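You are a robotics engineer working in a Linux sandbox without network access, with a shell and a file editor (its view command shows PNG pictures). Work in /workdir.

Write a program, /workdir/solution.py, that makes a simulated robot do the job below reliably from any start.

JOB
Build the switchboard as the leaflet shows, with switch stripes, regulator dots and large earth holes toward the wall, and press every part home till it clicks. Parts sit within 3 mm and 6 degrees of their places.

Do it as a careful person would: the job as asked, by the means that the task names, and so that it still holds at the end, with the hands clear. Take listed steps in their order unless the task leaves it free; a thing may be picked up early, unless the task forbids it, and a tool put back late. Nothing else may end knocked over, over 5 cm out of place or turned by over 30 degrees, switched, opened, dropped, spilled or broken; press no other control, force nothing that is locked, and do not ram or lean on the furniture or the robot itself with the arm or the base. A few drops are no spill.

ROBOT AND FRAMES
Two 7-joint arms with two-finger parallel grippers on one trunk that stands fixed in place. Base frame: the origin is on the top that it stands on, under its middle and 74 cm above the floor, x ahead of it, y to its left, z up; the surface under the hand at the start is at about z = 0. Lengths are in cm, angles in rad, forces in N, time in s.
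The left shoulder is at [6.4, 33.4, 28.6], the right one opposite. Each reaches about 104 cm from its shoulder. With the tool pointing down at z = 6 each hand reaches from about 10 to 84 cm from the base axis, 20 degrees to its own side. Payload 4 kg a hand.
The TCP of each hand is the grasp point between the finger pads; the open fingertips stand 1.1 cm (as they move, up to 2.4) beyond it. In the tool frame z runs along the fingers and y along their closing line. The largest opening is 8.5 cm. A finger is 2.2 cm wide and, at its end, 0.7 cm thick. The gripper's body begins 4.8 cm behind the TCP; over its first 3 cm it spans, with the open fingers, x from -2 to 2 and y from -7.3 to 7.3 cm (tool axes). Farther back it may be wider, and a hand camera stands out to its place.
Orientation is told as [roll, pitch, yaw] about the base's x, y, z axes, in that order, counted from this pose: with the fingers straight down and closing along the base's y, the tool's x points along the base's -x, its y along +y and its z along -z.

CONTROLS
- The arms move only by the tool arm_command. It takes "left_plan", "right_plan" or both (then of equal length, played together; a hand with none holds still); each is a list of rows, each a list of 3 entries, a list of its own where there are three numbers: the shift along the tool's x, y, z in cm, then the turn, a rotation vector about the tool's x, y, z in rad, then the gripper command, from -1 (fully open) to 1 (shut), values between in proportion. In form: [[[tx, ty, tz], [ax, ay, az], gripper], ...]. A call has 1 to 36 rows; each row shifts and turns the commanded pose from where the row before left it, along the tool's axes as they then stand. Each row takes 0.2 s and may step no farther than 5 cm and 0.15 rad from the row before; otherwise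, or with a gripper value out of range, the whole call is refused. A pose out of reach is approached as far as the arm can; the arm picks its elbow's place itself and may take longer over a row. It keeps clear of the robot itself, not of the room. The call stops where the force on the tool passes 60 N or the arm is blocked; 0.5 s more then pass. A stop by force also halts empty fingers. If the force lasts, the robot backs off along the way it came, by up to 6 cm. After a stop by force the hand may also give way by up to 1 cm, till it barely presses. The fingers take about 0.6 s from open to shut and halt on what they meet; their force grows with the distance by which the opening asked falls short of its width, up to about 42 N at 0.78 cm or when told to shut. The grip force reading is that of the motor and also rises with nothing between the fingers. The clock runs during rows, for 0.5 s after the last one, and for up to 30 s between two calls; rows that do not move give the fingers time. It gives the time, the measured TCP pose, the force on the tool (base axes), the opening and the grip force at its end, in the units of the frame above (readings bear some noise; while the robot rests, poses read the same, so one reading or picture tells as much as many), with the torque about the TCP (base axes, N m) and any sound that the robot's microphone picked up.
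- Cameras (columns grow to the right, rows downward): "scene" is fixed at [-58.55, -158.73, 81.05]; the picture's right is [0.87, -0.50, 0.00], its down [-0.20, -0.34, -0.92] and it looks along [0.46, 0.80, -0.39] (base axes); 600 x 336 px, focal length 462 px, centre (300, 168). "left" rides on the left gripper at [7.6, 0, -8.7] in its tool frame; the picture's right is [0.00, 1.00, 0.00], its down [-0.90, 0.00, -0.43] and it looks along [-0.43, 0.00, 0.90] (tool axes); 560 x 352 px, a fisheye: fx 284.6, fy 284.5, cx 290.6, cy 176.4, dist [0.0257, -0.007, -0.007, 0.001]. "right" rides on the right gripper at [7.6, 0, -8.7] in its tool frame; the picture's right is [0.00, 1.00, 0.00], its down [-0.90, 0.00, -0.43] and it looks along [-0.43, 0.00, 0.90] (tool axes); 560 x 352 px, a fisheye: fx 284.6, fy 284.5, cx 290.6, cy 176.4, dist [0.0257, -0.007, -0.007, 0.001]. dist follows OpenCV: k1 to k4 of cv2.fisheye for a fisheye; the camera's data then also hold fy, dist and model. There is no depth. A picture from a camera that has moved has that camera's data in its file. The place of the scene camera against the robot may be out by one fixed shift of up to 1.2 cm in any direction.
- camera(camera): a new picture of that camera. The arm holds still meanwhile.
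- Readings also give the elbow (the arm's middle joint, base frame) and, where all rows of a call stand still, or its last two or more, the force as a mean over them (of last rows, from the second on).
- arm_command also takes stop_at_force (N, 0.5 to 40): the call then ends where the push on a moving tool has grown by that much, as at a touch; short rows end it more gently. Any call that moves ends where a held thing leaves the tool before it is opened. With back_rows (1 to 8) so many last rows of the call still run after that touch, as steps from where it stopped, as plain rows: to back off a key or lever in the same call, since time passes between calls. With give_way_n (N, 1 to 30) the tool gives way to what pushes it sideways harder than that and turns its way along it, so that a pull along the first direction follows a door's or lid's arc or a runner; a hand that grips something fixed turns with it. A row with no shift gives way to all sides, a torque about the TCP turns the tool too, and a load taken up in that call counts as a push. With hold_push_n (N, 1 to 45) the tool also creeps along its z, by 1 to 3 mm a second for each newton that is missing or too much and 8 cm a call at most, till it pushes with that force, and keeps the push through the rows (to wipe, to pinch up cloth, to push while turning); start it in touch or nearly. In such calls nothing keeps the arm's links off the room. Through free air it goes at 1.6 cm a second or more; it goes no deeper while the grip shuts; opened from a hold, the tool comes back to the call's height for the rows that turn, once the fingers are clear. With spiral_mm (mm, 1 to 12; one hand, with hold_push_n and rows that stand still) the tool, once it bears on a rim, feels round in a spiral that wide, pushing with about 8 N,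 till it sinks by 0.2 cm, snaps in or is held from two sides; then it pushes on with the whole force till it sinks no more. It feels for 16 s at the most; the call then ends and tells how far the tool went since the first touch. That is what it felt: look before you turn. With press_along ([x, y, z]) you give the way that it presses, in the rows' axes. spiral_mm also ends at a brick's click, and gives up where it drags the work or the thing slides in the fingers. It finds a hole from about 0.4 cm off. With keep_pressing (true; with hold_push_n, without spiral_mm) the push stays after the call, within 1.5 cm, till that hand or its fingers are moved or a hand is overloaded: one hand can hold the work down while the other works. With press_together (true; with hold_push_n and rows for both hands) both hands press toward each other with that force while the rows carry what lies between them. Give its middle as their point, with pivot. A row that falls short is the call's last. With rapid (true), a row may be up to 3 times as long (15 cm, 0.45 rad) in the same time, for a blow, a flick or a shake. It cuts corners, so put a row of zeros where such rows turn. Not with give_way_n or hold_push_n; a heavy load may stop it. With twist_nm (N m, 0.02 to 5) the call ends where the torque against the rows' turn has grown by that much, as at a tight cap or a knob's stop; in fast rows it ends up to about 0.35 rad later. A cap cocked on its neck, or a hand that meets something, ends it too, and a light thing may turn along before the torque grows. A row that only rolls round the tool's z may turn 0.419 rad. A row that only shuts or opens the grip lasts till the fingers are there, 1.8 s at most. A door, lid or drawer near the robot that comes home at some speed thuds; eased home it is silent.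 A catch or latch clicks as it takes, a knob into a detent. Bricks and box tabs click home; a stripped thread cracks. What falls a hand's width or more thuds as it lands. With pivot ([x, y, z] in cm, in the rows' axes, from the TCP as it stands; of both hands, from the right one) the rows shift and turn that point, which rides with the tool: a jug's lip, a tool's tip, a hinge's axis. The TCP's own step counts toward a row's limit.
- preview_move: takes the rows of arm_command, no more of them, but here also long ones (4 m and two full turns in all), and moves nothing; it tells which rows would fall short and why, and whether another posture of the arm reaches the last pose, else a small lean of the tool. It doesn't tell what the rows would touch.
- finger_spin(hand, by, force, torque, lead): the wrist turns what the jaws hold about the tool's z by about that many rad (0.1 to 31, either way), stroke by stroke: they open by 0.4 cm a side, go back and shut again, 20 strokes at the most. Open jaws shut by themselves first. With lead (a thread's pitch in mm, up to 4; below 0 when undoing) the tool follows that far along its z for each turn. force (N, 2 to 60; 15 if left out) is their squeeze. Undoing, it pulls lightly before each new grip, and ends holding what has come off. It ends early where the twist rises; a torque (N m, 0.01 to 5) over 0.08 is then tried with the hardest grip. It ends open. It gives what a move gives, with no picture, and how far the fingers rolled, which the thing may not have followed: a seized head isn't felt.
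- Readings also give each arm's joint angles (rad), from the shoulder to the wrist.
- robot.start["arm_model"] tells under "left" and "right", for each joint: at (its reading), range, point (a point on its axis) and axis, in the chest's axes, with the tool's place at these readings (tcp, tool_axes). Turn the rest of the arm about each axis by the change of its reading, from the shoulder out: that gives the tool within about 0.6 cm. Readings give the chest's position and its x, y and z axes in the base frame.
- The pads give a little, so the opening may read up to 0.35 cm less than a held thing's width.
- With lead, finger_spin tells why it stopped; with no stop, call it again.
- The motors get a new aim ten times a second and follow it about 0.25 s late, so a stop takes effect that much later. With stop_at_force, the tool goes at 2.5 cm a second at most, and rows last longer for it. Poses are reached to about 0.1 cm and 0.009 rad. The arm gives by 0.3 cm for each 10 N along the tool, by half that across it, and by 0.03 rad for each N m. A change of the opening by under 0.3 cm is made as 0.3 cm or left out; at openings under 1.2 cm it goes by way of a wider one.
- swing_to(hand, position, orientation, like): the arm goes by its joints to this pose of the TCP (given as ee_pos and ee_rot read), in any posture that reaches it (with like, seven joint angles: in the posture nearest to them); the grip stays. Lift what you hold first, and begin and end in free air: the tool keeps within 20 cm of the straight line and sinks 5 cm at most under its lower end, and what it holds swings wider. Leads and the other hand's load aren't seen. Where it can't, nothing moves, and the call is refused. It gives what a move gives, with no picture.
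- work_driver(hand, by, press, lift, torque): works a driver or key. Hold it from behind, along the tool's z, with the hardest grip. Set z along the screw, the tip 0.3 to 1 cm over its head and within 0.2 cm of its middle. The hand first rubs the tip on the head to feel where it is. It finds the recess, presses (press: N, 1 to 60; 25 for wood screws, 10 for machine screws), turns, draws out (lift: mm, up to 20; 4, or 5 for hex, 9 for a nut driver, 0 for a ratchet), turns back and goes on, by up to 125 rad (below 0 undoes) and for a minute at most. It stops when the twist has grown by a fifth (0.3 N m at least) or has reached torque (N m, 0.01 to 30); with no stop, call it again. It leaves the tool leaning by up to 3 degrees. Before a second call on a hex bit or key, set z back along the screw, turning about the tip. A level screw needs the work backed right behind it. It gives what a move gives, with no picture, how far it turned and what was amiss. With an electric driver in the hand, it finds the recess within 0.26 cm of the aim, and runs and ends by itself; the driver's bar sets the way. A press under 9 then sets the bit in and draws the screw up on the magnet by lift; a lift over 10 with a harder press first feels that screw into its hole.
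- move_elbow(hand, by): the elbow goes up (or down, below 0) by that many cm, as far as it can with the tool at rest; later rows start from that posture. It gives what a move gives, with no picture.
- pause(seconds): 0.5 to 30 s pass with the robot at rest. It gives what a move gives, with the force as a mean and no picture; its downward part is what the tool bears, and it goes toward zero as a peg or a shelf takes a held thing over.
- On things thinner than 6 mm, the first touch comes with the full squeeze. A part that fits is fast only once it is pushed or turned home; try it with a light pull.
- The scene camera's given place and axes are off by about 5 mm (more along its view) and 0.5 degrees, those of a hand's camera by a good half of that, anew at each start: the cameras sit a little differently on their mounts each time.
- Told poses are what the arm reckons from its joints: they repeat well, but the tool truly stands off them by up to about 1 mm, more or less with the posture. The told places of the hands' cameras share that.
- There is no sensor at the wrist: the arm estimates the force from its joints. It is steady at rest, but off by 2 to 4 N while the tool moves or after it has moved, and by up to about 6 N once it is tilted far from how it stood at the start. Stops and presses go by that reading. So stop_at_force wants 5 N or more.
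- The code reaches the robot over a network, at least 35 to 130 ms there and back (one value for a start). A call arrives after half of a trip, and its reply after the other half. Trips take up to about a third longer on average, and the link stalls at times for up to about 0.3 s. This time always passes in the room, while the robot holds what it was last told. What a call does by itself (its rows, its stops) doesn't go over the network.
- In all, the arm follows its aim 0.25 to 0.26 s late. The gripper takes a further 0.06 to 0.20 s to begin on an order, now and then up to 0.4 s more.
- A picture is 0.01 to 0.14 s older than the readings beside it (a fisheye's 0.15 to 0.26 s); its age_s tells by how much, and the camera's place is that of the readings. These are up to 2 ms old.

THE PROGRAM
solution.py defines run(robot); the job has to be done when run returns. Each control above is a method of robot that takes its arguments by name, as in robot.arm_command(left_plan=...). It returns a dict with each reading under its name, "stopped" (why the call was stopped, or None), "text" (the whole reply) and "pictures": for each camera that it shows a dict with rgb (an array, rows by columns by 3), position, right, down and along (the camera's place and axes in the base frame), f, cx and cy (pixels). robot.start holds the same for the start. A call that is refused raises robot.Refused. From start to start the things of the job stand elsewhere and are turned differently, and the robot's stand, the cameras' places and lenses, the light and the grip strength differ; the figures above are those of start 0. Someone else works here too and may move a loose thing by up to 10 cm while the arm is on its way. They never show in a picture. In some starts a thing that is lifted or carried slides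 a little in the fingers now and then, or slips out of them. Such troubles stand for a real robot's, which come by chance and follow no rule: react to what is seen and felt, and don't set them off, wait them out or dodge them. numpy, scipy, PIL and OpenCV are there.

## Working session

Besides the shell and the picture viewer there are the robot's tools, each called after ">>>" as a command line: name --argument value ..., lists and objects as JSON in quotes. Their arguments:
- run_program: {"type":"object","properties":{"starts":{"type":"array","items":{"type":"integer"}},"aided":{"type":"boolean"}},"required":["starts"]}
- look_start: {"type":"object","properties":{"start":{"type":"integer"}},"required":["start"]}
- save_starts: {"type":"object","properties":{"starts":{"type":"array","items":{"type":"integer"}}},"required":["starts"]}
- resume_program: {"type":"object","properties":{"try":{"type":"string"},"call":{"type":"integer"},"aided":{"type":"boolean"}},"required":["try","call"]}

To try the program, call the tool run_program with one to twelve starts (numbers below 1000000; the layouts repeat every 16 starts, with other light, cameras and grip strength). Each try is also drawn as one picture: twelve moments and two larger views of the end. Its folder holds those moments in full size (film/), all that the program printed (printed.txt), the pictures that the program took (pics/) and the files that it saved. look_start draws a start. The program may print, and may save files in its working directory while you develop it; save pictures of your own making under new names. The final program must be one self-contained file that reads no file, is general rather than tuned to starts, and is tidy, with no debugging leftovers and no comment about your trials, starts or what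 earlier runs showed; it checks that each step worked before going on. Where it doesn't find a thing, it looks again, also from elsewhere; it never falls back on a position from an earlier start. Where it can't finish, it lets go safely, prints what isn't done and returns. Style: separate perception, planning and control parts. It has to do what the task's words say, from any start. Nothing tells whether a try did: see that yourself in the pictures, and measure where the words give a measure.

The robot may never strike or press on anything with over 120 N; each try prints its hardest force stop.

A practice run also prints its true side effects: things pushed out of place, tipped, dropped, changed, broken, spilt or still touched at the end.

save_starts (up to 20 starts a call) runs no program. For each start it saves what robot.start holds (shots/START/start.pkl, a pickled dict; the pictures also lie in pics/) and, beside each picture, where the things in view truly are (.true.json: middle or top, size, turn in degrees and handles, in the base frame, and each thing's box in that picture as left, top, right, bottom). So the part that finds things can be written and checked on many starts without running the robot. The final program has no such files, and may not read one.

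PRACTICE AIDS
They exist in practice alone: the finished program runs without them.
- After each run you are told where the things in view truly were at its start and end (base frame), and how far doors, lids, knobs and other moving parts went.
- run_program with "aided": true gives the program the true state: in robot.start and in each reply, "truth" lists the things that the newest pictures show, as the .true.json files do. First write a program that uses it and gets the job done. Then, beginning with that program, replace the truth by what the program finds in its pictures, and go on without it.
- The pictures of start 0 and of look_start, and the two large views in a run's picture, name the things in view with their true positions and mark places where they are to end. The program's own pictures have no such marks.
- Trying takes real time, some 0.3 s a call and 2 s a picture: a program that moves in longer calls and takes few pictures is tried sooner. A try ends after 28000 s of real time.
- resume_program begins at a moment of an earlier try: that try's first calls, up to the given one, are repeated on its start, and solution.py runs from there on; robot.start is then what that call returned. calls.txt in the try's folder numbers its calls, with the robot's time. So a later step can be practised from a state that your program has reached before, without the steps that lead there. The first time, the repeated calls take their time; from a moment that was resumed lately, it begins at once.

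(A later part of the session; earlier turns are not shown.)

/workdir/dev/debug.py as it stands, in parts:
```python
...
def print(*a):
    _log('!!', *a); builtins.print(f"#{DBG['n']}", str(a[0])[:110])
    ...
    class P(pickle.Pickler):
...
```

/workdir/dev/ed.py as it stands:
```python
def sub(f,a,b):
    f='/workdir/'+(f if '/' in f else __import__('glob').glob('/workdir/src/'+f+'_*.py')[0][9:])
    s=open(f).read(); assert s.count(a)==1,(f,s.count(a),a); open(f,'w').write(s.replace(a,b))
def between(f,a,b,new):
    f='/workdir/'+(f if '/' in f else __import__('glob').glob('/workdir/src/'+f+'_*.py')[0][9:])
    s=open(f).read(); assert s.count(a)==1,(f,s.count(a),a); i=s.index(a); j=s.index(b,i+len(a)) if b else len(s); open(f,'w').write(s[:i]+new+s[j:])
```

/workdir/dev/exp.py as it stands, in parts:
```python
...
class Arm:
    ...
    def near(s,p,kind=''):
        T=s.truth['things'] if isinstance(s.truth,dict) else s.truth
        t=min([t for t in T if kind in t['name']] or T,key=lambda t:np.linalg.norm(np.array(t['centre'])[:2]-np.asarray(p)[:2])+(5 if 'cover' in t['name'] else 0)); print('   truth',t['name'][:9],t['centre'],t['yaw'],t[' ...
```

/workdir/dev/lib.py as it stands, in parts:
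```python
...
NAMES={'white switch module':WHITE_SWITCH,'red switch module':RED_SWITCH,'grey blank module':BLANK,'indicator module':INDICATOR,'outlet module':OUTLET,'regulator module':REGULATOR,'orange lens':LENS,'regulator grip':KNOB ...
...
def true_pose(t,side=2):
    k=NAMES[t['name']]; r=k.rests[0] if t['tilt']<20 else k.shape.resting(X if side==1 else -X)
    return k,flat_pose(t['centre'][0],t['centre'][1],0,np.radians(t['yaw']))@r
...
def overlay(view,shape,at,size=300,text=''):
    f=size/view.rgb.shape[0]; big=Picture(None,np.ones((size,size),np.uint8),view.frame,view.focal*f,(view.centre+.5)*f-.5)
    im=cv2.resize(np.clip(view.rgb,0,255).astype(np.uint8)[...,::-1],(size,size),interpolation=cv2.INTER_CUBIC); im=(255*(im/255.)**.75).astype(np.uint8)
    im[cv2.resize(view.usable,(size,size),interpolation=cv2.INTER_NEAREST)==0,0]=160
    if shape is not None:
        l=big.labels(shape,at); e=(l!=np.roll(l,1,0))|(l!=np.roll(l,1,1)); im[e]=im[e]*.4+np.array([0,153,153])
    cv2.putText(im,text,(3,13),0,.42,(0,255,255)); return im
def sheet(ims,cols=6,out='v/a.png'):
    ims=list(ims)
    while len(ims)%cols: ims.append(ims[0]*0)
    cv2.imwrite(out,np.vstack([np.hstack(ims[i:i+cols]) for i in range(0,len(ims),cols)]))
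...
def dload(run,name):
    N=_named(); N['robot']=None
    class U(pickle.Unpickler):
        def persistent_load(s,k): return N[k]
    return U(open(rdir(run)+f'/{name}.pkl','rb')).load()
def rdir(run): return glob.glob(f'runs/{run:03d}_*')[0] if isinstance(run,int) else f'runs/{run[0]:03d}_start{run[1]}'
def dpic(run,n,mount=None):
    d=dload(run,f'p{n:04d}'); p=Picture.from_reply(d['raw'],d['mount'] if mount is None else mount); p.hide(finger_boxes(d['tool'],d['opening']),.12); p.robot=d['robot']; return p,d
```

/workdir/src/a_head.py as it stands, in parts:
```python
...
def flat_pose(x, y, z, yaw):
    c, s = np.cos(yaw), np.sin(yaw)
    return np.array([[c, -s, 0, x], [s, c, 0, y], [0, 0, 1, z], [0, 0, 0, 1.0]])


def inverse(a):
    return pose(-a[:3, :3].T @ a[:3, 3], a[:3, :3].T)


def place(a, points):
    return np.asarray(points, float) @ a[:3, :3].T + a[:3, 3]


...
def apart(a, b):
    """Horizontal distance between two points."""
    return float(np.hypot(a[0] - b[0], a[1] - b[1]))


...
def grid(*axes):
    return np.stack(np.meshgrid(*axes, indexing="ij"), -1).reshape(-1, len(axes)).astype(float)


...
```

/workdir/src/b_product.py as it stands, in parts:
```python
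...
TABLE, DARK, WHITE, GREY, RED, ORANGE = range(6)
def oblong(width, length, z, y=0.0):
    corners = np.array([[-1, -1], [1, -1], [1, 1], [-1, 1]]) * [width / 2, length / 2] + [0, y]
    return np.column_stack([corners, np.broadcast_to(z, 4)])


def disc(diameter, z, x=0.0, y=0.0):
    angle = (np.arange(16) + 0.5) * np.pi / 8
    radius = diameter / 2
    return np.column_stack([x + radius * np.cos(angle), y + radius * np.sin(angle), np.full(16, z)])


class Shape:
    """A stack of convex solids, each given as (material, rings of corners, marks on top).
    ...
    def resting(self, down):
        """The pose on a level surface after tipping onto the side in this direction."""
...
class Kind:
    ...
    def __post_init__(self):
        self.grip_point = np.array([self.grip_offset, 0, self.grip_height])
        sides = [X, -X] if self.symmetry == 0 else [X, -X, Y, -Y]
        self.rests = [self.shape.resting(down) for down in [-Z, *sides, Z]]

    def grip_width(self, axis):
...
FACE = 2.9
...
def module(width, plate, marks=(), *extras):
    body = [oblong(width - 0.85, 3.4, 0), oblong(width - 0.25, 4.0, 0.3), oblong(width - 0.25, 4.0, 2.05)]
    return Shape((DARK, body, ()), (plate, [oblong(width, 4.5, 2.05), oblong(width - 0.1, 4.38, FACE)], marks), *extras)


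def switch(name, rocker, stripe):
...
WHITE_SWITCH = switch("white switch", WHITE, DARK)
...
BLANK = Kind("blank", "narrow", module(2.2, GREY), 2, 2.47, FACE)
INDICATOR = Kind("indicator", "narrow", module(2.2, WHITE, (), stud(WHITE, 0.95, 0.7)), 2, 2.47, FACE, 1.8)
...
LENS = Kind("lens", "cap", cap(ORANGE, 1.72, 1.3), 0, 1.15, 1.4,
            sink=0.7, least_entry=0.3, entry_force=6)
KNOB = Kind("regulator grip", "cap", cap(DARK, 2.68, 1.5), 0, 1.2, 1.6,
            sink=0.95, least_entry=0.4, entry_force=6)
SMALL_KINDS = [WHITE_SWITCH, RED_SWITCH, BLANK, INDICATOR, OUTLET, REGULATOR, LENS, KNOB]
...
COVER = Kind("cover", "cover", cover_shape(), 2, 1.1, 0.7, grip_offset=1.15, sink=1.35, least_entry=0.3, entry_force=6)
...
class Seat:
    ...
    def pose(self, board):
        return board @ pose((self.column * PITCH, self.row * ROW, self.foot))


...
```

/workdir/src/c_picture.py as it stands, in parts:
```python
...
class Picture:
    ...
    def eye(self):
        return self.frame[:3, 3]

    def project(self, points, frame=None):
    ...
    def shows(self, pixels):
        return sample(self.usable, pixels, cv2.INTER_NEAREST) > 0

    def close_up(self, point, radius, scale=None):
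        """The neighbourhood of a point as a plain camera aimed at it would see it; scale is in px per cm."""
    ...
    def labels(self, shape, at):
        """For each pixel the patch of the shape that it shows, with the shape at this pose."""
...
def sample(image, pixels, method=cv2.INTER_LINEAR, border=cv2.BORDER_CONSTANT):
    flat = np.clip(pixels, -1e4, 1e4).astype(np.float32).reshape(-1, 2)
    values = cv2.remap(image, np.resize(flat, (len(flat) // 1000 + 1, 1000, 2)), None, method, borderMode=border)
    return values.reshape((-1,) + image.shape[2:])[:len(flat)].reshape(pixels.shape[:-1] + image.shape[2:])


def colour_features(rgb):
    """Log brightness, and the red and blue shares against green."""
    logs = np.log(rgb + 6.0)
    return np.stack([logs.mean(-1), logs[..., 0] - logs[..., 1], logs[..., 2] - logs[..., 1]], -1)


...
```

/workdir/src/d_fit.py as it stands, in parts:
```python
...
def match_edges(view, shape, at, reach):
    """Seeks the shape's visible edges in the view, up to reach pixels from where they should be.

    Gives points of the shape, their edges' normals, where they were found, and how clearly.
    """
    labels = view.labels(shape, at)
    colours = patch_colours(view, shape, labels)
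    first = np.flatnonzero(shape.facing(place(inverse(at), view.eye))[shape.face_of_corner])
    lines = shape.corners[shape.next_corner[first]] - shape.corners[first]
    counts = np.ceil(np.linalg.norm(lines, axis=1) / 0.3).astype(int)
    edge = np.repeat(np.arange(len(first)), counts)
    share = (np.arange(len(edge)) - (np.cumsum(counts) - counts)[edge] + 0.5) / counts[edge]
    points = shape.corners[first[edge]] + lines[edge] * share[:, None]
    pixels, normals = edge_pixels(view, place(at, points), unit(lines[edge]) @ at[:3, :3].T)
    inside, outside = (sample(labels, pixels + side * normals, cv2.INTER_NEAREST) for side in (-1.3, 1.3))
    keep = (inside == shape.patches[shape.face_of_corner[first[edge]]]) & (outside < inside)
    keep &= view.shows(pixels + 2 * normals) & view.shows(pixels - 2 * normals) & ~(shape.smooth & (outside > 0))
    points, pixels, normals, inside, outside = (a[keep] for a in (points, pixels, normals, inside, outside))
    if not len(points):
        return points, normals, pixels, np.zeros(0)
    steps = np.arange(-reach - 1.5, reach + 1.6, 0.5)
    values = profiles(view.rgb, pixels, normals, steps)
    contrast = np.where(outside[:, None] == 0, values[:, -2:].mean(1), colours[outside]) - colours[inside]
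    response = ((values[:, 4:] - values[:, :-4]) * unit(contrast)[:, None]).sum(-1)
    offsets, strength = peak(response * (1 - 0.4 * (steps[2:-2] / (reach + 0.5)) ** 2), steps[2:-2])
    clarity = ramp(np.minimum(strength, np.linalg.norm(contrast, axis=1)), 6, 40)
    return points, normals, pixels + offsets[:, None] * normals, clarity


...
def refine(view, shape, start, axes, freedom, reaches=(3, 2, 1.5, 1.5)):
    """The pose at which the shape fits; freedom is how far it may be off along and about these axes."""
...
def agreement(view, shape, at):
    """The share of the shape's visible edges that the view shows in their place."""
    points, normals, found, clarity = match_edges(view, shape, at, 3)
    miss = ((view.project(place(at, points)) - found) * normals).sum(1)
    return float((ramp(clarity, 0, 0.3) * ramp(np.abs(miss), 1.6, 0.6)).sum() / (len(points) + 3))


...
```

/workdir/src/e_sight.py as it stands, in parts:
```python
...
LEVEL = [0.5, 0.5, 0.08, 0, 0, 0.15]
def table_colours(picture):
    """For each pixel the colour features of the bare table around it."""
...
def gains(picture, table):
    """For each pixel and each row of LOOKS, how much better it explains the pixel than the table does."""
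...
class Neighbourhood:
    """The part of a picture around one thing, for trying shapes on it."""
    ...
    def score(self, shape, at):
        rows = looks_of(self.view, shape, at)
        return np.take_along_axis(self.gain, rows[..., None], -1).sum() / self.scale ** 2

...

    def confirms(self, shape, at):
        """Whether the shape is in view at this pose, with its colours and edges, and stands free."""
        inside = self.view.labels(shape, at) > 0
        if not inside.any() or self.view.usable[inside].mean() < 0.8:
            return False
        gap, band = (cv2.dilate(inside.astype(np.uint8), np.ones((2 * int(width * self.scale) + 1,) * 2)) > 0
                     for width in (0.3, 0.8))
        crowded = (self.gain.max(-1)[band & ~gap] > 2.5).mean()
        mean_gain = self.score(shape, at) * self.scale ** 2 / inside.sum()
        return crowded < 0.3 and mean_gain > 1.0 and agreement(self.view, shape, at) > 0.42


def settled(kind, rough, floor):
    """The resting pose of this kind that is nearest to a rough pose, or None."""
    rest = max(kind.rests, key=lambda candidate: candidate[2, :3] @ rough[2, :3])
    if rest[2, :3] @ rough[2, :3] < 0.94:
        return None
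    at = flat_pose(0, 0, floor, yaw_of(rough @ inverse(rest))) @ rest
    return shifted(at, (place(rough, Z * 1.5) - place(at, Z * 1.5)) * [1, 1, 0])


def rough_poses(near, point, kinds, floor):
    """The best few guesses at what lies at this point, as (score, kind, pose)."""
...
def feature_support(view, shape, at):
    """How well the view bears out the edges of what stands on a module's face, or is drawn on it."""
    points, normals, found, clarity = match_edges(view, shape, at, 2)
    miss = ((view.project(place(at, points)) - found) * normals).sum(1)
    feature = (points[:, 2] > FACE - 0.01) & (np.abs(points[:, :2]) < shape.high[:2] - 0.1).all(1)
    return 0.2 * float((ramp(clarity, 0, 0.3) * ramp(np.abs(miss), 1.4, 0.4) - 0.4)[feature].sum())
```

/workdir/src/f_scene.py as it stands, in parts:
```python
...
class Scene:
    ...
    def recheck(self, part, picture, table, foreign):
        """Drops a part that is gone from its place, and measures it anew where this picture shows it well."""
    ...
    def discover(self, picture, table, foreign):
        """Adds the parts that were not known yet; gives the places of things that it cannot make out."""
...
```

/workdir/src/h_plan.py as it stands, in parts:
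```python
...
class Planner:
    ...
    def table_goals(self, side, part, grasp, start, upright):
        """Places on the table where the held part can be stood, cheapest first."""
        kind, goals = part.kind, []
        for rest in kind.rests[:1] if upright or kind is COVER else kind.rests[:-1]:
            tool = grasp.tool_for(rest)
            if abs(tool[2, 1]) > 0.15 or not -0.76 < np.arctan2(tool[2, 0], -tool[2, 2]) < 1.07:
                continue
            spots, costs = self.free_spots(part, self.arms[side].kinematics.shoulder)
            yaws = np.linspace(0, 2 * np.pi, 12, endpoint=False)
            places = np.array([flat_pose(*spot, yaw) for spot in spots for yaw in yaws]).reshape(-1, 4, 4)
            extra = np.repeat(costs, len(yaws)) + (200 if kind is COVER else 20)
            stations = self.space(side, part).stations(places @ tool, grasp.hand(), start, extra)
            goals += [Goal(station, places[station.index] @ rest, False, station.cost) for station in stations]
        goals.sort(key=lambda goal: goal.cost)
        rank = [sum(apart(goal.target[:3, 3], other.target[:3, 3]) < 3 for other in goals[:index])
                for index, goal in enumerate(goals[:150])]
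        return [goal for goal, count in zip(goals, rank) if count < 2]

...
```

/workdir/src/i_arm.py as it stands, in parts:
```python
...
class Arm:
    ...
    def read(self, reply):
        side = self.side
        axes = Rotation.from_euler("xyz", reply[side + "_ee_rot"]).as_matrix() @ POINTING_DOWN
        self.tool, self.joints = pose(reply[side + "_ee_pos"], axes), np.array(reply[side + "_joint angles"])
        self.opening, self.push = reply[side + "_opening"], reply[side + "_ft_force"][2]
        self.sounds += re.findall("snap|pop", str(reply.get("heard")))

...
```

View /workdir/v/a.png

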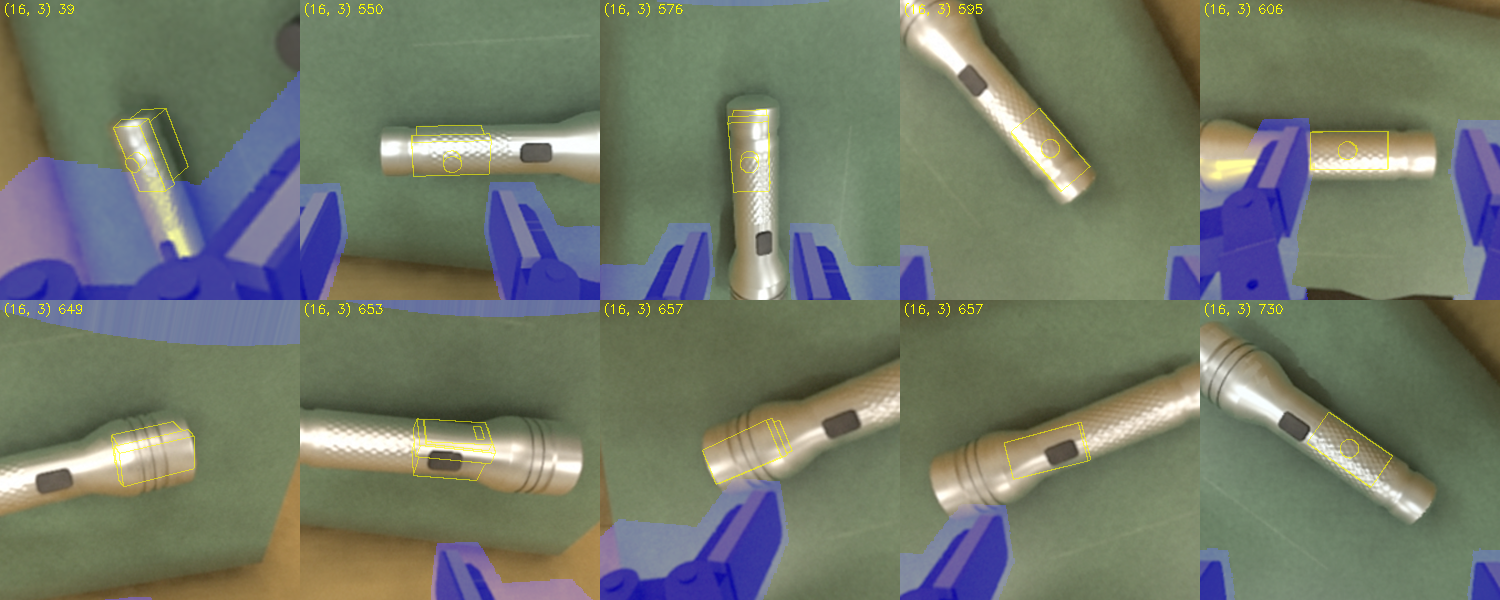

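```bash
cd /workdir && cat > /tmp/e.py <<'EOF'
exec(open('/workdir/dev/ed.py').read())
between('e',"    def confirms(self","def settled(",'''    def confirms(self, shape, at):
        """Whether the shape is in view at this pose, with its colours and edges, and is no piece of a larger thing."""
        inside = self.view.labels(shape, at) > 0
        if not inside.any() or self.view.usable[inside].mean() < 0.8:
            return False
        blobs = ndimage.label(inside | (cv2.GaussianBlur(self.gain.max(-1), (0, 0), 0.12 * self.scale) > 2.5))[0]
        beyond = (blobs == blobs[inside][0]) & (ndimage.distance_transform_edt(~inside) > 0.45 * self.scale)
        mean_gain = self.score(shape, at) * self.scale ** 2 / inside.sum()
        self.stats = beyond.sum() / self.scale ** 2, mean_gain, agreement(self.view, shape, at)
        return beyond.sum() < 1.5 * self.scale ** 2 and mean_gain > 1.0 and agreement(self.view, shape, at) > 0.42


''')
sub('b',"""        sides = [X, -X] if self.symmetry == 0 else [X, -X, Y, -Y]
        self.rests = [self.shape.resting(down) for down in [-Z, *sides, Z]]
""","""        self.rests = [self.shape.resting(down) for down in ([-Z, X, -X] if self.symmetry == 0 else [-Z, X, -X, Y, -Y, Z])]
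""")
sub('h',"kind.rests[:1] if upright or kind is COVER else kind.rests[:-1]","kind.rests[:1] if upright or kind is COVER else kind.rests[:5]")
EOF
python /tmp/e.py; cat > dev/conf.py <<'EOF'
exec(open('/workdir/dev/lib.py').read())
S=[]
_c=Neighbourhood.confirms
def conf(self,shape,at):
    self.stats=None; r=_c(self,shape,at); S.append((self.stats,place(at,shape.centre),shape,np.linalg.norm(self.view.eye-at[:3,3]),self.view,at)); return r
Neighbourhood.confirms=conf
R=[]
for s in map(int,sys.argv[1:]):
  run=(16,s); job=dload(run,sorted(glob.glob(rdir(run)+'/s0*.pkl'))[0][-9:-4])[0]; sc=job.scene
  for f in sorted(glob.glob(rdir(run)+'/p*.pkl'))[::2]:
    n=int(f[-8:-4]); p,d=dpic(run,n)
    if d['load'] or d['leaflet'] is None or n<30: continue
    T=[t for t in d['truth'] if t['name'] in NAMES]
    sc.parts=[q for q in d['parts'] if q.kind is COVER or any(apart(q.centre,t['centre'])<1.5 for t in T)]; sc.seated=d['seated']; sc.battens=d['battens']
    table=table_colours(p); foreign=cv2.GaussianBlur(gains(p,table).max(-1),(0,0),1)>2; S.clear()
    for q in list(sc.parts):
        if q.kind is not COVER: q.distance=np.inf; sc.recheck(q,p,table,foreign)
    sc.discover(p,table,foreign)
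    for st,c,shape,dist,view,at in S:
        if st: R.append((s,n,min([apart(c,t['centre']) for t in T]+[99])<1.2,shape.smooth,dist,*st,*place(inverse(sc.ground),c)[:2]))
np.save(f'/tmp/conf{sys.argv[1]}.npy',np.array(R,float))
EOF
(python dev/conf.py 0 1 7 & python dev/conf.py 3 4 2; wait); cat > /tmp/v.py <<'EOF'
import numpy as np
np.set_printoptions(precision=2,suppress=True,linewidth=170)
R=np.concatenate([np.load('/tmp/conf0.npy'),np.load('/tmp/conf3.npy')])
for real in (1,0):
 for sm in (0,1):
  for lo,hi in ((0,28),(28,60)):
    r=R[(R[:,2]==real)&(R[:,3]==sm)&(R[:,4]>lo)&(R[:,4]<hi)]
    if len(r): print(real,sm,lo,len(r),'beyond',np.percentile(r[:,5],[2,10,50,90,98]),'gain',np.percentile(r[:,6],[2,10,50,90]),'agree',np.percentile(r[:,7],[2,10,50,90,98]),'pass',np.mean((r[:,5]<1.5)&(r[:,6]>1)&(r[:,7]>.42)).round(3))
print(R[(R[:,2]==0)&(R[:,5]<1.5)&(R[:,6]>1)&(R[:,7]>.42)])
EOF
python /tmp/v.py
```

```text
Traceback (most recent call last):
  File "/workdir/dev/conf.py", line 17, in <module>
    if q.kind is not COVER: q.distance=np.inf; sc.recheck(q,p,table,foreign)
                                               ~~~~~~~~~~^^^^^^^^^^^^^^^^^^^
  File "src/f_scene.py", line 344, in recheck
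    sighting = identify(alone, table, [(part.kind, part.pose)], part.floor)
  File "src/e_sight.py", line 136, in identify
    best, kind, at = max(fits, key=lambda fit: fit[0])
                     ~~~^^^^^^^^^^^^^^^^^^^^^^^^^^^^^^
ValueError: max() iterable argument is empty
Traceback (most recent call last):
  File "/tmp/v.py", line 3, in <module>
    R=np.concatenate([np.load('/tmp/conf0.npy'),np.load('/tmp/conf3.npy')])
                      ~~~~~~~^^^^^^^^^^^^^^^^^^
FileNotFoundError: [Errno 2] No such file or directory: '/tmp/conf0.npy'
```

```bash
cd /workdir && cat > /tmp/e.py <<'EOF'
exec(open('/workdir/dev/ed.py').read())
sub('e',"""    best, kind, at = max(fits, key=lambda fit: fit[0])
    if not near.confirms(kind.shape, at):""","""    best, kind, at = max(fits, key=lambda fit: fit[0], default=(0, None, None))
    if kind is None or not near.confirms(kind.shape, at):""")
EOF
python /tmp/e.py; (python dev/conf.py 0 1 7 & python dev/conf.py 3 4 2; wait); python /tmp/v.py
```

```text
1 0 0 221 beyond [0.   0.   0.   0.   0.52] gain [1.92 3.51 5.37 6.17] agree [0.34 0.45 0.74 0.88 0.92] pass 0.914
1 0 28 1542 beyond [0.   0.   0.   0.   0.01] gain [2.93 3.62 5.2  6.48] agree [0.48 0.56 0.78 0.89 0.93] pass 0.986
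1 1 0 57 beyond [0. 0. 0. 0. 0.] gain [1.42 2.42 6.5  7.49] agree [0.66 0.77 0.89 0.94 0.94] pass 1.0
1 1 28 286 beyond [0. 0. 0. 0. 0.] gain [2.41 2.77 6.52 7.58] agree [0.15 0.39 0.89 0.93 0.93] pass 0.864
0 0 0 18 beyond [ 5.57  7.31  9.63 11.98 13.25] gain [2.04 2.07 3.42 3.81] agree [0.2  0.24 0.3  0.38 0.39] pass 0.0
0 0 28 121 beyond [ 0.    0.    5.58 13.99 30.14] gain [-3.16 -1.28  1.49  2.7 ] agree [0.05 0.08 0.27 0.35 0.41] pass 0.0
0 1 28 54 beyond [ 0.06  0.67  1.07  1.56 11.75] gain [1.94 2.04 2.32 2.63] agree [0.34 0.35 0.49 0.55 0.64] pass 0.574
[[   7.     92.      0.      1.     51.67    0.73    2.4     0.48   57.13   29.66]
 [   4.     38.      0.      1.     56.49    0.67    2.14    0.5    57.34   29.94]
 [   4.    191.      0.      1.     47.17    1.09    2.63    0.44   56.79   30.1 ]
 [   4.    340.      0.      1.     50.63    1.05    2.31    0.54   57.02   30.22]
 [   4.    468.      0.      1.     51.34    0.96    2.14    0.54   57.3    29.4 ]
 [   4.    480.      0.      1.     50.69    1.11    2.27    0.55   56.96   30.28]
 [   4.    517.      0.      1.     50.73    1.1     2.29    0.51   57.02   30.26]
 [   4.    579.      0.      1.     50.72    1.02    2.31    0.5    57.03   30.22]
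 [   4.    705.      0.      1.     50.61    1.1     2.27    0.56   57.05   30.26]
 [   4.    755.      0.      1.     50.77    1.      2.33    0.53   57.04   30.27]
 [   4.    869.      0.      1.     50.68    0.94    2.34    0.5    57.01   30.23]
 [   4.   1236.      0.      1.     50.61    1.14    2.28    0.49   56.99   30.27]
 [   4.   1279.      0.      1.     38.75    0.05    2.29    0.64   56.83   29.2 ]
 [   4.   1417.      0.      1.     50.69    1.09    2.21    0.52   56.99   30.29]
 [   4.   1479.      0.      1.     50.77    1.01    2.32    0.5    57.04   30.26]
 [   4.   1719.      0.      1.     50.66    1.06    2.25    0.52   57.     30.23]
 [   4.   1756.      0.      1.     47.06    0.68    2.04    0.46   57.01   29.1 ]
 [   4.   1780.      0.      1.     50.76    1.15    2.22    0.51   56.99   30.28]
 [   4.   1810.      0.      1.     38.7     0.05    2.36    0.66   56.81   29.18]
 [   4.   1844.      0.      1.     51.35    0.79    2.05    0.52   57.26   29.49]
 [   4.   2056.      0.      1.     38.59    0.19    2.34    0.51   56.44   29.11]
 [   4.   2075.      0.      1.     50.66    1.      2.27    0.54   57.     30.28]
 [   4.   2136.      0.      1.     50.73    1.04    2.2     0.53   57.01   30.28]
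 [   4.   2435.      0.      1.     50.62    1.      2.32    0.54   56.96   30.28]
 [   4.   2611.      0.      1.     50.59    1.15    2.15    0.54   56.96   30.24]
 [   4.   2787.      0.      1.     50.72    1.12    2.2     0.55   56.97   30.29]
 [   4.   2825.      0.      1.     47.77    0.63    2.01    0.48   56.86   29.2 ]
 [   4.   2962.      0.      1.     50.67    1.04    2.37    0.55   57.01   30.28]
 [   4.   3211.      0.      1.     50.66    1.09    2.26    0.48   56.96   30.26]
 [   4.   3254.      0.      1.     50.73    1.21    2.36    0.55   56.95   30.28]
 [   4.   3316.      0.      1.     50.61    0.96    2.31    0.5    57.03   30.2 ]]
```

```bash
cd /workdir && cat > /tmp/v.py <<'EOF'
exec(open('/workdir/dev/lib.py').read())
R=np.concatenate([np.load('/tmp/conf0.npy'),np.load('/tmp/conf3.npy')])
bad=R[(R[:,2]==1)&~((R[:,5]<1.5)&(R[:,6]>1)&(R[:,7]>.42))]
L=list(R[(R[:,2]==0)&(R[:,3]==1)&(R[:,7]>.42)][[0,1,14]])+list(bad[(bad[:,3]==0)&(bad[:,4]<28)][::2][:9])+list(bad[bad[:,3]==1][::7][:6])
ims=[]
for r in L:
    run=(16,int(r[0])); p,d=dpic(run,int(r[1])); b=d['boards']['left']; P=place(b,(r[8],r[9],1.2-5.2)); table=table_colours(p)
    if r[2]:
        q=min(d['parts'],key=lambda q:apart(q.centre,P)); k,at=q.kind,refine(Neighbourhood(p,table,P,4.6).view,q.kind.shape,q.pose,np.eye(3),LEVEL)
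    else: k,at=rough_poses(Neighbourhood(p,table,P,6,5),P,[LENS,KNOB],0)[0][1:]
    ims.append(overlay(p.close_up(P,4.6,24),k.shape,at,260,f'{int(r[0])},{int(r[1])} d{r[4]:.0f} b{r[5]:.1f} g{r[6]:.1f} a{r[7]:.2f}'))
sheet(ims,6)
EOF
python /tmp/v.py
```

```text
(no output)
```

View /workdir/v/a.png

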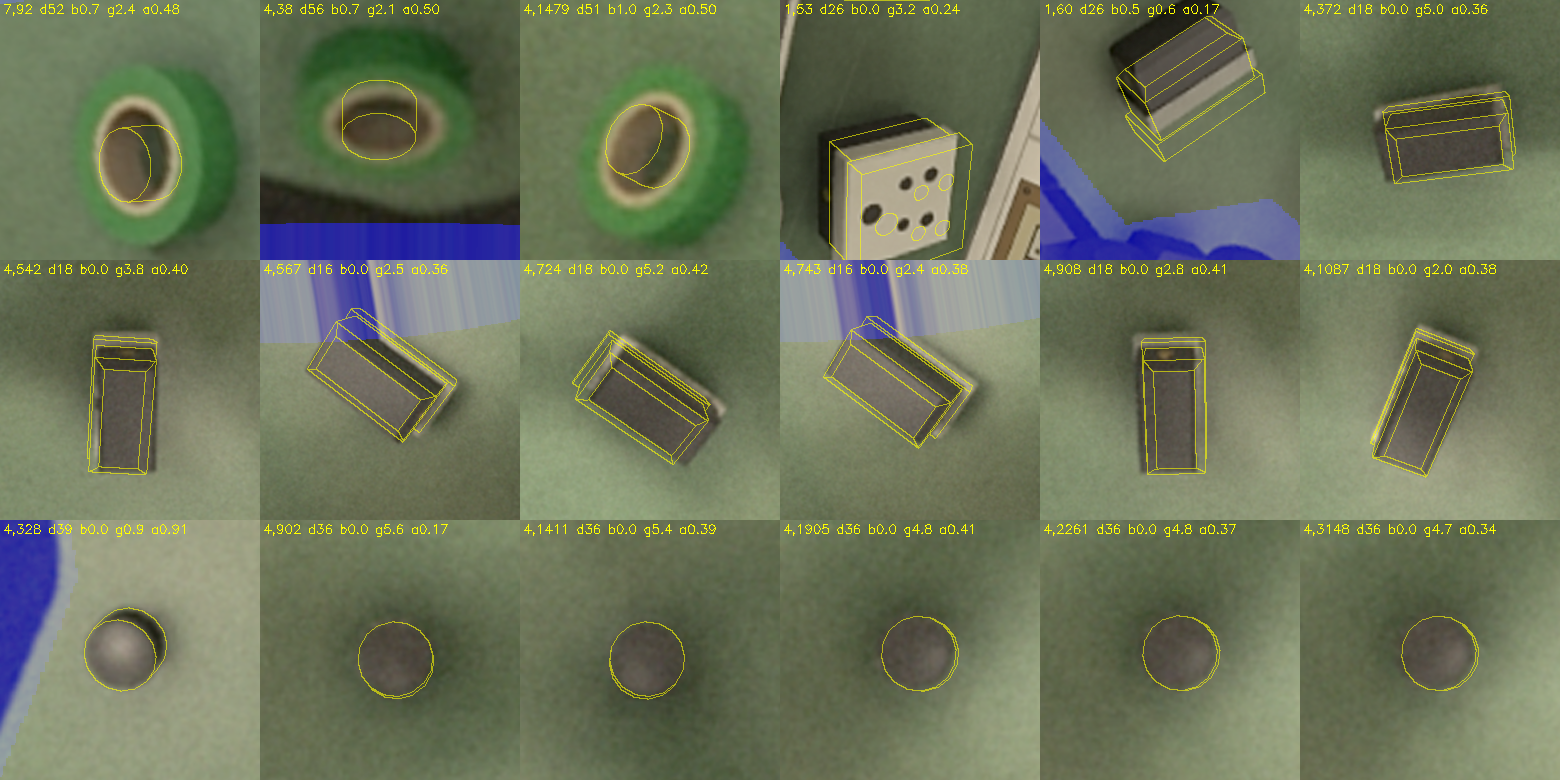

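```bash
cd /workdir && cat > /tmp/v.py <<'EOF'
exec(open('/workdir/dev/lib.py').read())
R=np.concatenate([np.load('/tmp/conf0.npy'),np.load('/tmp/conf3.npy')])
U=[];Ly=[]
for n in (372,542,724,908,1087,573,448):
    p,d=dpic((16,4),n); P=np.array([37.4,50.7,1.5]); v=p.close_up(P,4.6)
    at=max([refine(v,WHITE_SWITCH.shape,flat_pose(*P[:2],0,y)@WHITE_SWITCH.rests[-1],np.eye(3),LEVEL,(5,3,2)) for y in np.radians(-35)+np.arange(4)*np.pi/2],key=lambda a:agreement(v,WHITE_SWITCH.shape,a))
    U.append((v,at))
for r in R[(R[:,2]==1)&(R[:,3]==0)&(R[:,4]<24)&(R[:,7]>.6)]:
    p,d=dpic((16,int(r[0])),int(r[1])); P=place(d['boards']['left'],(r[8],r[9],-4)); q=min(d['parts'],key=lambda q:apart(q.centre,P))
    if q.kind is WHITE_SWITCH and abs(q.pose[2,2])<.3 and len(Ly)<14: v=p.close_up(q.centre,4.6); Ly.append((v,refine(v,q.kind.shape,q.pose,np.eye(3),LEVEL)))
print(len(Ly))
def mk(a,l,h,b=.25,L=4.0):
    global module
    def module(width,plate,marks=(),*extras):
        body=[oblong(width-a,l,0),oblong(width-b,L,h)]+[oblong(width-b,L,2.05)]*(h<2)
        return Shape((DARK,body,()),(plate,[oblong(width,4.5,2.05),oblong(width-.1,4.38,FACE)],marks),*extras)
    return switch('w',WHITE,DARK).shape
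def ev(s): return [round(np.mean([agreement(v,s,refine(v,s,at,np.eye(3),[.3,.3,.05,.01,.01,.05],(2,1.5))) for v,at in S]),3) for S in (U,Ly)]
res=[]
for a in (.85,.65,.5,.35):
  for l in (3.4,3.6,3.75,3.9):
    for h in (.3,.6,1.0,2.05): res.append((*ev(mk(a,l,h)),a,l,h))
print(res[0]); 
for key in (lambda r:r[0],lambda r:r[1],lambda r:r[0]+r[1]): print(sorted(res,key=key)[::-1][:4])
EOF
python /tmp/v.py | sed 's/np.float[0-9]*//g; s/array//g'
```

```text
14
((0.398), (0.799), 0.85, 3.4, 0.3)
[((0.53), (0.789), 0.5, 3.9, 2.05), ((0.504), (0.772), 0.5, 3.75, 2.05), ((0.497), (0.797), 0.65, 3.9, 2.05), ((0.492), (0.787), 0.5, 3.9, 0.3)]
[((0.45), (0.815), 0.65, 3.6, 0.3), ((0.456), (0.813), 0.65, 3.75, 0.3), ((0.442), (0.813), 0.65, 3.4, 0.3), ((0.48), (0.805), 0.5, 3.6, 0.3)]
[((0.53), (0.789), 0.5, 3.9, 2.05), ((0.497), (0.797), 0.65, 3.9, 2.05), ((0.489), (0.8), 0.5, 3.75, 0.3), ((0.48), (0.805), 0.5, 3.6, 0.3)]
```

```bash
cd /workdir && cat > /tmp/e.py <<'EOF'
exec(open('/workdir/dev/ed.py').read())
sub('b',"body = [oblong(width - 0.85, 3.4, 0),","body = [oblong(width - 0.55, 3.75, 0),")
sub('d',"""    keep = (inside == shape.patches[shape.face_of_corner[first[edge]]]) & (outside < inside)
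    keep &= view.shows(pixels + 2 * normals) & view.shows(pixels - 2 * normals) & ~(shape.smooth & (outside > 0))
""","""    own = inside == shape.patches[shape.face_of_corner[first[edge]]]
    keep = (outside < inside) & (outside == 0 if shape.smooth else own)
    keep &= view.shows(pixels + 2 * normals) & view.shows(pixels - 2 * normals)
""")
sub('e',"""        return beyond.sum() < 1.5 * self.scale ** 2 and mean_gain > 1.0 and agreement(self.view, shape, at) > 0.42
""","""        sharp = agreement(self.view, shape, at) > (0.7 if shape.smooth else 0.38)
        return sharp and mean_gain > 0.7 and beyond.sum() < 1.5 * self.scale ** 2
""")
EOF
python /tmp/e.py; (python dev/conf.py 0 1 7 & python dev/conf.py 3 4 2; wait); cat > dev/conf2.py <<'EOF'
import numpy as np
np.set_printoptions(precision=2,suppress=True,linewidth=170)
R=np.concatenate([np.load('/tmp/conf0.npy'),np.load('/tmp/conf3.npy')])
ok=lambda r:(r[:,5]<1.5)&(r[:,6]>.7)&(r[:,7]>np.where(r[:,3],.7,.38))
for real in (1,0):
 for sm in (0,1):
  for lo,hi in ((0,28),(28,60)):
    r=R[(R[:,2]==real)&(R[:,3]==sm)&(R[:,4]>lo)&(R[:,4]<hi)]
    if len(r): print(real,sm,lo,len(r),'beyond',np.percentile(r[:,5],[2,10,50,90,98]),'gain',np.percentile(r[:,6],[2,10,50,90]),'agree',np.percentile(r[:,7],[0,2,10,50,90,100]),'pass',np.mean(ok(r)).round(3))
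print(R[(R[:,2]==0)&ok(R)][:8])
EOF
python dev/conf2.py;  python dev/holds.py 016 | tail -4
```

```text
1 0 0 210 beyond [0.   0.   0.   0.   0.44] gain [2.39 3.7  5.31 6.15] agree [0.24 0.42 0.6  0.76 0.88 0.96] pass 0.981
1 0 28 1534 beyond [0.   0.   0.   0.   0.01] gain [2.87 3.6  5.03 6.46] agree [0.14 0.52 0.6  0.78 0.89 0.98] pass 0.992
1 1 0 61 beyond [0. 0. 0. 0. 0.] gain [1.47 2.44 6.51 7.49] agree [0.56 0.66 0.73 0.88 0.94 0.95] pass 0.918
1 1 28 290 beyond [0. 0. 0. 0. 0.] gain [2.46 2.82 6.5  7.58] agree [0.1  0.2  0.46 0.9  0.93 0.95] pass 0.824
0 0 0 18 beyond [ 5.56  7.3   9.55 12.03 13.25] gain [1.92 2.01 3.41 3.81] agree [0.26 0.26 0.26 0.3  0.38 0.4 ] pass 0.0
0 0 28 100 beyond [ 0.    0.    5.91 14.15 30.2 ] gain [-1.26 -1.17  1.54  2.66] agree [0.05 0.06 0.09 0.3  0.35 0.45] pass 0.0
0 1 28 49 beyond [ 0.11  0.75  1.15  1.63 11.94] gain [1.95 1.98 2.26 2.54] agree [0.29 0.3  0.36 0.51 0.56 0.67] pass 0.0
[]
narrow 133 nom rms [0.09 0.04 0.16] fit rms [0.1  0.05 0.09] fit [0.55 0.59 0.74]
wide 19 nom rms [0.07 0.05 0.07] fit rms [0.05 0.05 0.06] fit [0.72 0.74 0.77]
cap 46 nom rms [0.11 0.04 0.06] fit rms [0.11 0.04 0.08] fit [0.26 0.29 0.39]
cover 1 nom rms [0.07 0.02 0.07] fit rms [0.07 0.04 0.08] fit [0.83 0.83 0.83]
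```

```bash
cd /workdir && cat > /tmp/v.py <<'EOF'
exec(open('/workdir/dev/lib.py').read())
R=np.concatenate([np.load('/tmp/conf0.npy'),np.load('/tmp/conf3.npy')])
T=R[(R[:,2]==0)&(R[:,3]==1)&(R[:,8]>50)]
ims=[]
for r in T[::5]:
    run=(16,int(r[0])); p,d=dpic(run,int(r[1])); b=d['boards']['left']; P=place(b,(r[8],r[9],1.9-5.2)); table=table_colours(p)
    px=p.project(P+disc(5,0)); f=sample(colour_features(p.rgb)-table,px); print(run,r[1],np.percentile(f,[25,50,75],axis=0).T.ravel())
    g=gains(p,table); q=replace(p,rgb=np.dstack([np.clip(g.max(-1)*30,0,255)]*3)); ims+=[overlay(p.close_up(P,6,14),None,None,180),overlay(q.close_up(P,6,14),None,None,180)]
sheet(ims,8)
EOF
python /tmp/v.py | sed 's/np.float[0-9]*//g; s/array//g'
```

```text
(16, 0) 96.0 [-0.11 -0.05  0.01 -0.14  0.04  0.21 -0.17  0.04  0.07]
(16, 4) 38.0 [-0.01  0.07  0.11 -0.1   0.03  0.27 -0.09  0.01  0.03]
(16, 4) 480.0 [-0.1  -0.02  0.07 -0.11  0.02  0.23 -0.17  0.    0.03]
(16, 4) 755.0 [-0.09 -0.01  0.06 -0.11  0.02  0.2  -0.14 -0.03  0.02]
(16, 4) 1479.0 [-0.09 -0.02  0.08 -0.12  0.01  0.21 -0.15  0.    0.02]
(16, 4) 1810.0 [-0.15 -0.08  0.01 -0.21 -0.01  0.26 -0.19 -0.    0.09]
(16, 4) 2056.0 [-0.14 -0.1   0.01 -0.23  0.05  0.21 -0.2  -0.04  0.06]
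(16, 4) 2435.0 [-0.08 -0.04  0.05 -0.14  0.01  0.21 -0.14 -0.01  0.02]
(16, 4) 2825.0 [-0.07 -0.01  0.03 -0.02  0.03  0.14 -0.08  0.03  0.07]
(16, 4) 3211.0 [-0.07 -0.03  0.06 -0.12  0.02  0.2  -0.12 -0.02  0.03]
```

View /workdir/v/a.png

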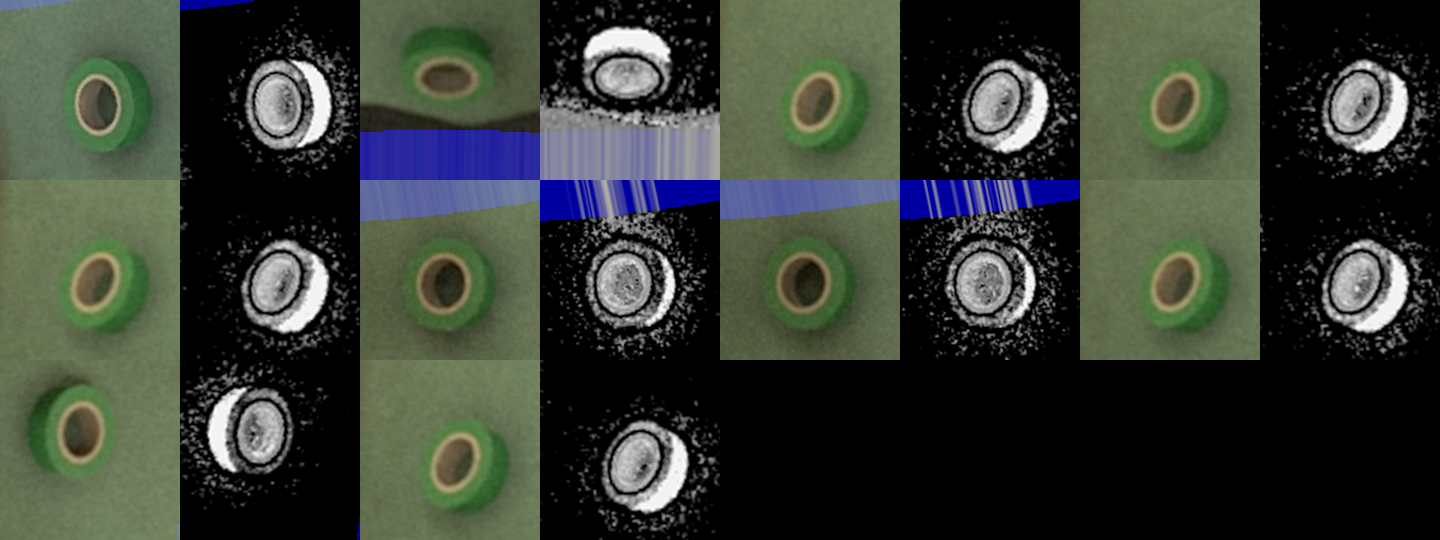

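```bash
cd /workdir && cat > /tmp/e.py <<'EOF'
exec(open('/workdir/dev/ed.py').read())
sub('e',"""        blobs = ndimage.label(inside | (cv2.GaussianBlur(self.gain.max(-1), (0, 0), 0.12 * self.scale) > 2.5))[0]
""","""        foreign = inside | (cv2.GaussianBlur(self.gain.max(-1), (0, 0), 0.12 * self.scale) > 2.2)
        blobs = ndimage.label(ndimage.maximum_filter(foreign, int(0.45 * self.scale)))[0] * foreign
""")
sub('e',"(0.7 if shape.smooth else 0.38)","(0.25 if shape.smooth else 0.38)")
sub('dev/conf2.py',".7,.38",".25,.38")
EOF
python /tmp/e.py; (python dev/conf.py 0 1 7 & python dev/conf.py 3 4 2; wait); python dev/conf2.py
```

```text
1 0 0 210 beyond [0.   0.   0.   0.   0.58] gain [2.39 3.7  5.31 6.15] agree [0.24 0.42 0.6  0.76 0.88 0.96] pass 0.981
1 0 28 1537 beyond [0.  0.  0.  0.  0.1] gain [2.87 3.6  5.03 6.46] agree [0.14 0.52 0.6  0.78 0.89 0.98] pass 0.988
1 1 0 57 beyond [0. 0. 0. 0. 0.] gain [1.4  2.39 6.51 7.48] agree [0.56 0.65 0.75 0.88 0.94 0.95] pass 1.0
1 1 28 270 beyond [0. 0. 0. 0. 0.] gain [2.45 2.74 6.66 7.59] agree [0.1  0.19 0.61 0.9  0.93 0.95] pass 0.956
0 0 0 18 beyond [ 5.94  7.95 10.25 12.74 14.93] gain [1.92 2.01 3.41 3.81] agree [0.26 0.26 0.26 0.3  0.38 0.4 ] pass 0.0
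0 0 28 100 beyond [ 2.95  3.6  14.32 50.56 51.2 ] gain [-1.26 -1.17  1.54  2.66] agree [0.05 0.06 0.09 0.3  0.35 0.45] pass 0.0
0 1 28 49 beyond [ 5.74 12.35 46.93 51.99 54.1 ] gain [1.95 1.98 2.26 2.54] agree [0.29 0.3  0.36 0.51 0.56 0.67] pass 0.0
[]
```

```bash
cd /workdir && cat > /tmp/v.py <<'EOF'
exec(open('/workdir/dev/lib.py').read())
import re
M={}
for s in (0,1,2,3,4,7):
  run=(16,s); log=open(rdir(run)+'/log.txt').read(); pics=sorted(int(f[-8:-4]) for f in glob.glob(rdir(run)+'/p0*.pkl'))
  for m in re.finditer(r'#(\d+) take . (.*?) at \[(.*?)\] up 1.00.*-> seat',log):
    n=max(x for x in pics if x<=int(m[1])); p,d=dpic(run,n); c=np.array(m[3].split(),float); q=min(d['parts'],key=lambda q:apart(q.centre,c))
    if q.kind.family in('cap','cover') or apart(q.centre,c)>1: continue
    near=Neighbourhood(p,table_colours(p),q.centre,4.6); F=[]
    for k in SMALL_KINDS:
      if k.family==q.kind.family:
        for qu in range(0,4//k.symmetry,2 if k.family=='narrow' else 1):
            at=refine(near.view,k.shape,q.pose@flat_pose(0,0,0,qu*np.pi/2),np.eye(3),LEVEL,(3,2,1.5)); F.append((near.score(k.shape,at)+feature_support(near.view,k.shape,at),k,qu))
    F.sort(key=lambda f:-f[0]); same=[f for f in F[1:] if f[1] is F[0][1]]; oth=[f for f in F if f[1] is not F[0][1]]
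    M.setdefault(F[0][1].name,[]).append((F[0][0]-same[0][0] if same else 99,F[0][0]-oth[0][0]))
for k,v in M.items(): v=np.array(v); print(k,len(v),'turn',np.sort(v[:,0])[:6].round(1),'kind',np.sort(v[:,1])[:6].round(1))
EOF
python /tmp/v.py | sed 's/np.float[0-9]*//g; s/array//g'
```

```text
white switch 28 turn [6.3 7.3 7.3 7.4 7.4 7.4] kind [5.3 6.5 6.6 7.  7.2 7.4]
blank 9 turn [99. 99. 99. 99. 99. 99.] kind [ 6.7  7.4  9.9 13.9 14.  15.3]
regulator 5 turn [15.  15.3 16.5 17.1 17.5] kind [24.4 24.5 27.2 27.4 27.7]
outlet 9 turn [20.2 23.5 24.  24.1 24.2 24.9] kind [22.9 26.6 27.  27.  27.3 27.9]
red switch 10 turn [ 8.2  9.1  9.6  9.7 10.3 10.5] kind [30.1 42.8 42.8 51.  51.1 51.3]
indicator 6 turn [99. 99. 99. 99. 99. 99.] kind [2.1 3.8 4.4 4.6 8.9 9.4]
```

```bash
cd /workdir && cat > /tmp/v.py <<'EOF'
exec(open('/workdir/dev/lib.py').read())
R=[]; ims=[]
for run in [(16,s) for s in (0,1,2,3,4,7)]+[(15,0),(15,1)]:
  for f in sorted(glob.glob(rdir(run)+'/p0*.pkl')):
    n=int(f[-8:-4]); d=dload(run,f[-9:-4])
    if d['load']: continue
    for t in d['truth']:
      k=NAMES.get(t['name'])
      if k not in (BLANK,INDICATOR) or t['tilt']>10 or t['centre'][2]>3: continue
      p,_=dpic(run,n); P=np.array(t['centre']); dist=np.linalg.norm(p.eye-P)
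      if dist>27 or not p.shows(p.project(P+grid([-1,1],[-1,1],[1]))).all(): continue
      near=Neighbourhood(p,table_colours(p),P,4.6); at0=true_pose(t)[1]; o=[]
      for kk in (INDICATOR,BLANK):
        at=refine(near.view,kk.shape,at0,np.eye(3),LEVEL,(3,2,1.5)); o+=[near.score(kk.shape,at),feature_support(near.view,kk.shape,at)]
      top=sample(colour_features(p.rgb)-table_colours(p),p.project(place(at,[[0,1.5,FACE],[0,-1.5,FACE]])))[:,0].mean()
      R.append((k is INDICATOR,dist,o[0]-o[2],o[1],top))
R=np.array(R,float)
for i in (1,0): r=R[R[:,0]==i]; print(i); print(r[np.argsort(r[:,2])][:,1:].T.round(1))
EOF
python /tmp/v.py | sed 's/np.float[0-9]*//g; s/array//g'
```

```text
1
[[19.9 19.8 18.8 19.  18.9]
 [ 2.9  3.2  5.   7.5  9.9]
 [ 2.   1.9  1.1  2.2  1.3]
 [ 0.7  0.7  0.7  0.9  0.9]]
0
[[ 20.3  20.2  19.5  19.2  19.8  20.2  19.2  19.8  19.2  19.2  19.5  19.1]
 [-17.  -13.8 -13.6 -13.3 -12.  -12.   -8.   -6.2  -5.7  -5.3  -2.3   2.8]
 [ -2.2  -2.2  -2.2  -2.2  -2.2  -2.3  -2.2  -2.2  -2.2  -2.3  -2.1  -2.3]
 [  0.4   0.4   0.4   0.4   0.4   0.5   0.6   0.6   0.4   0.4   0.5   0.6]]
```

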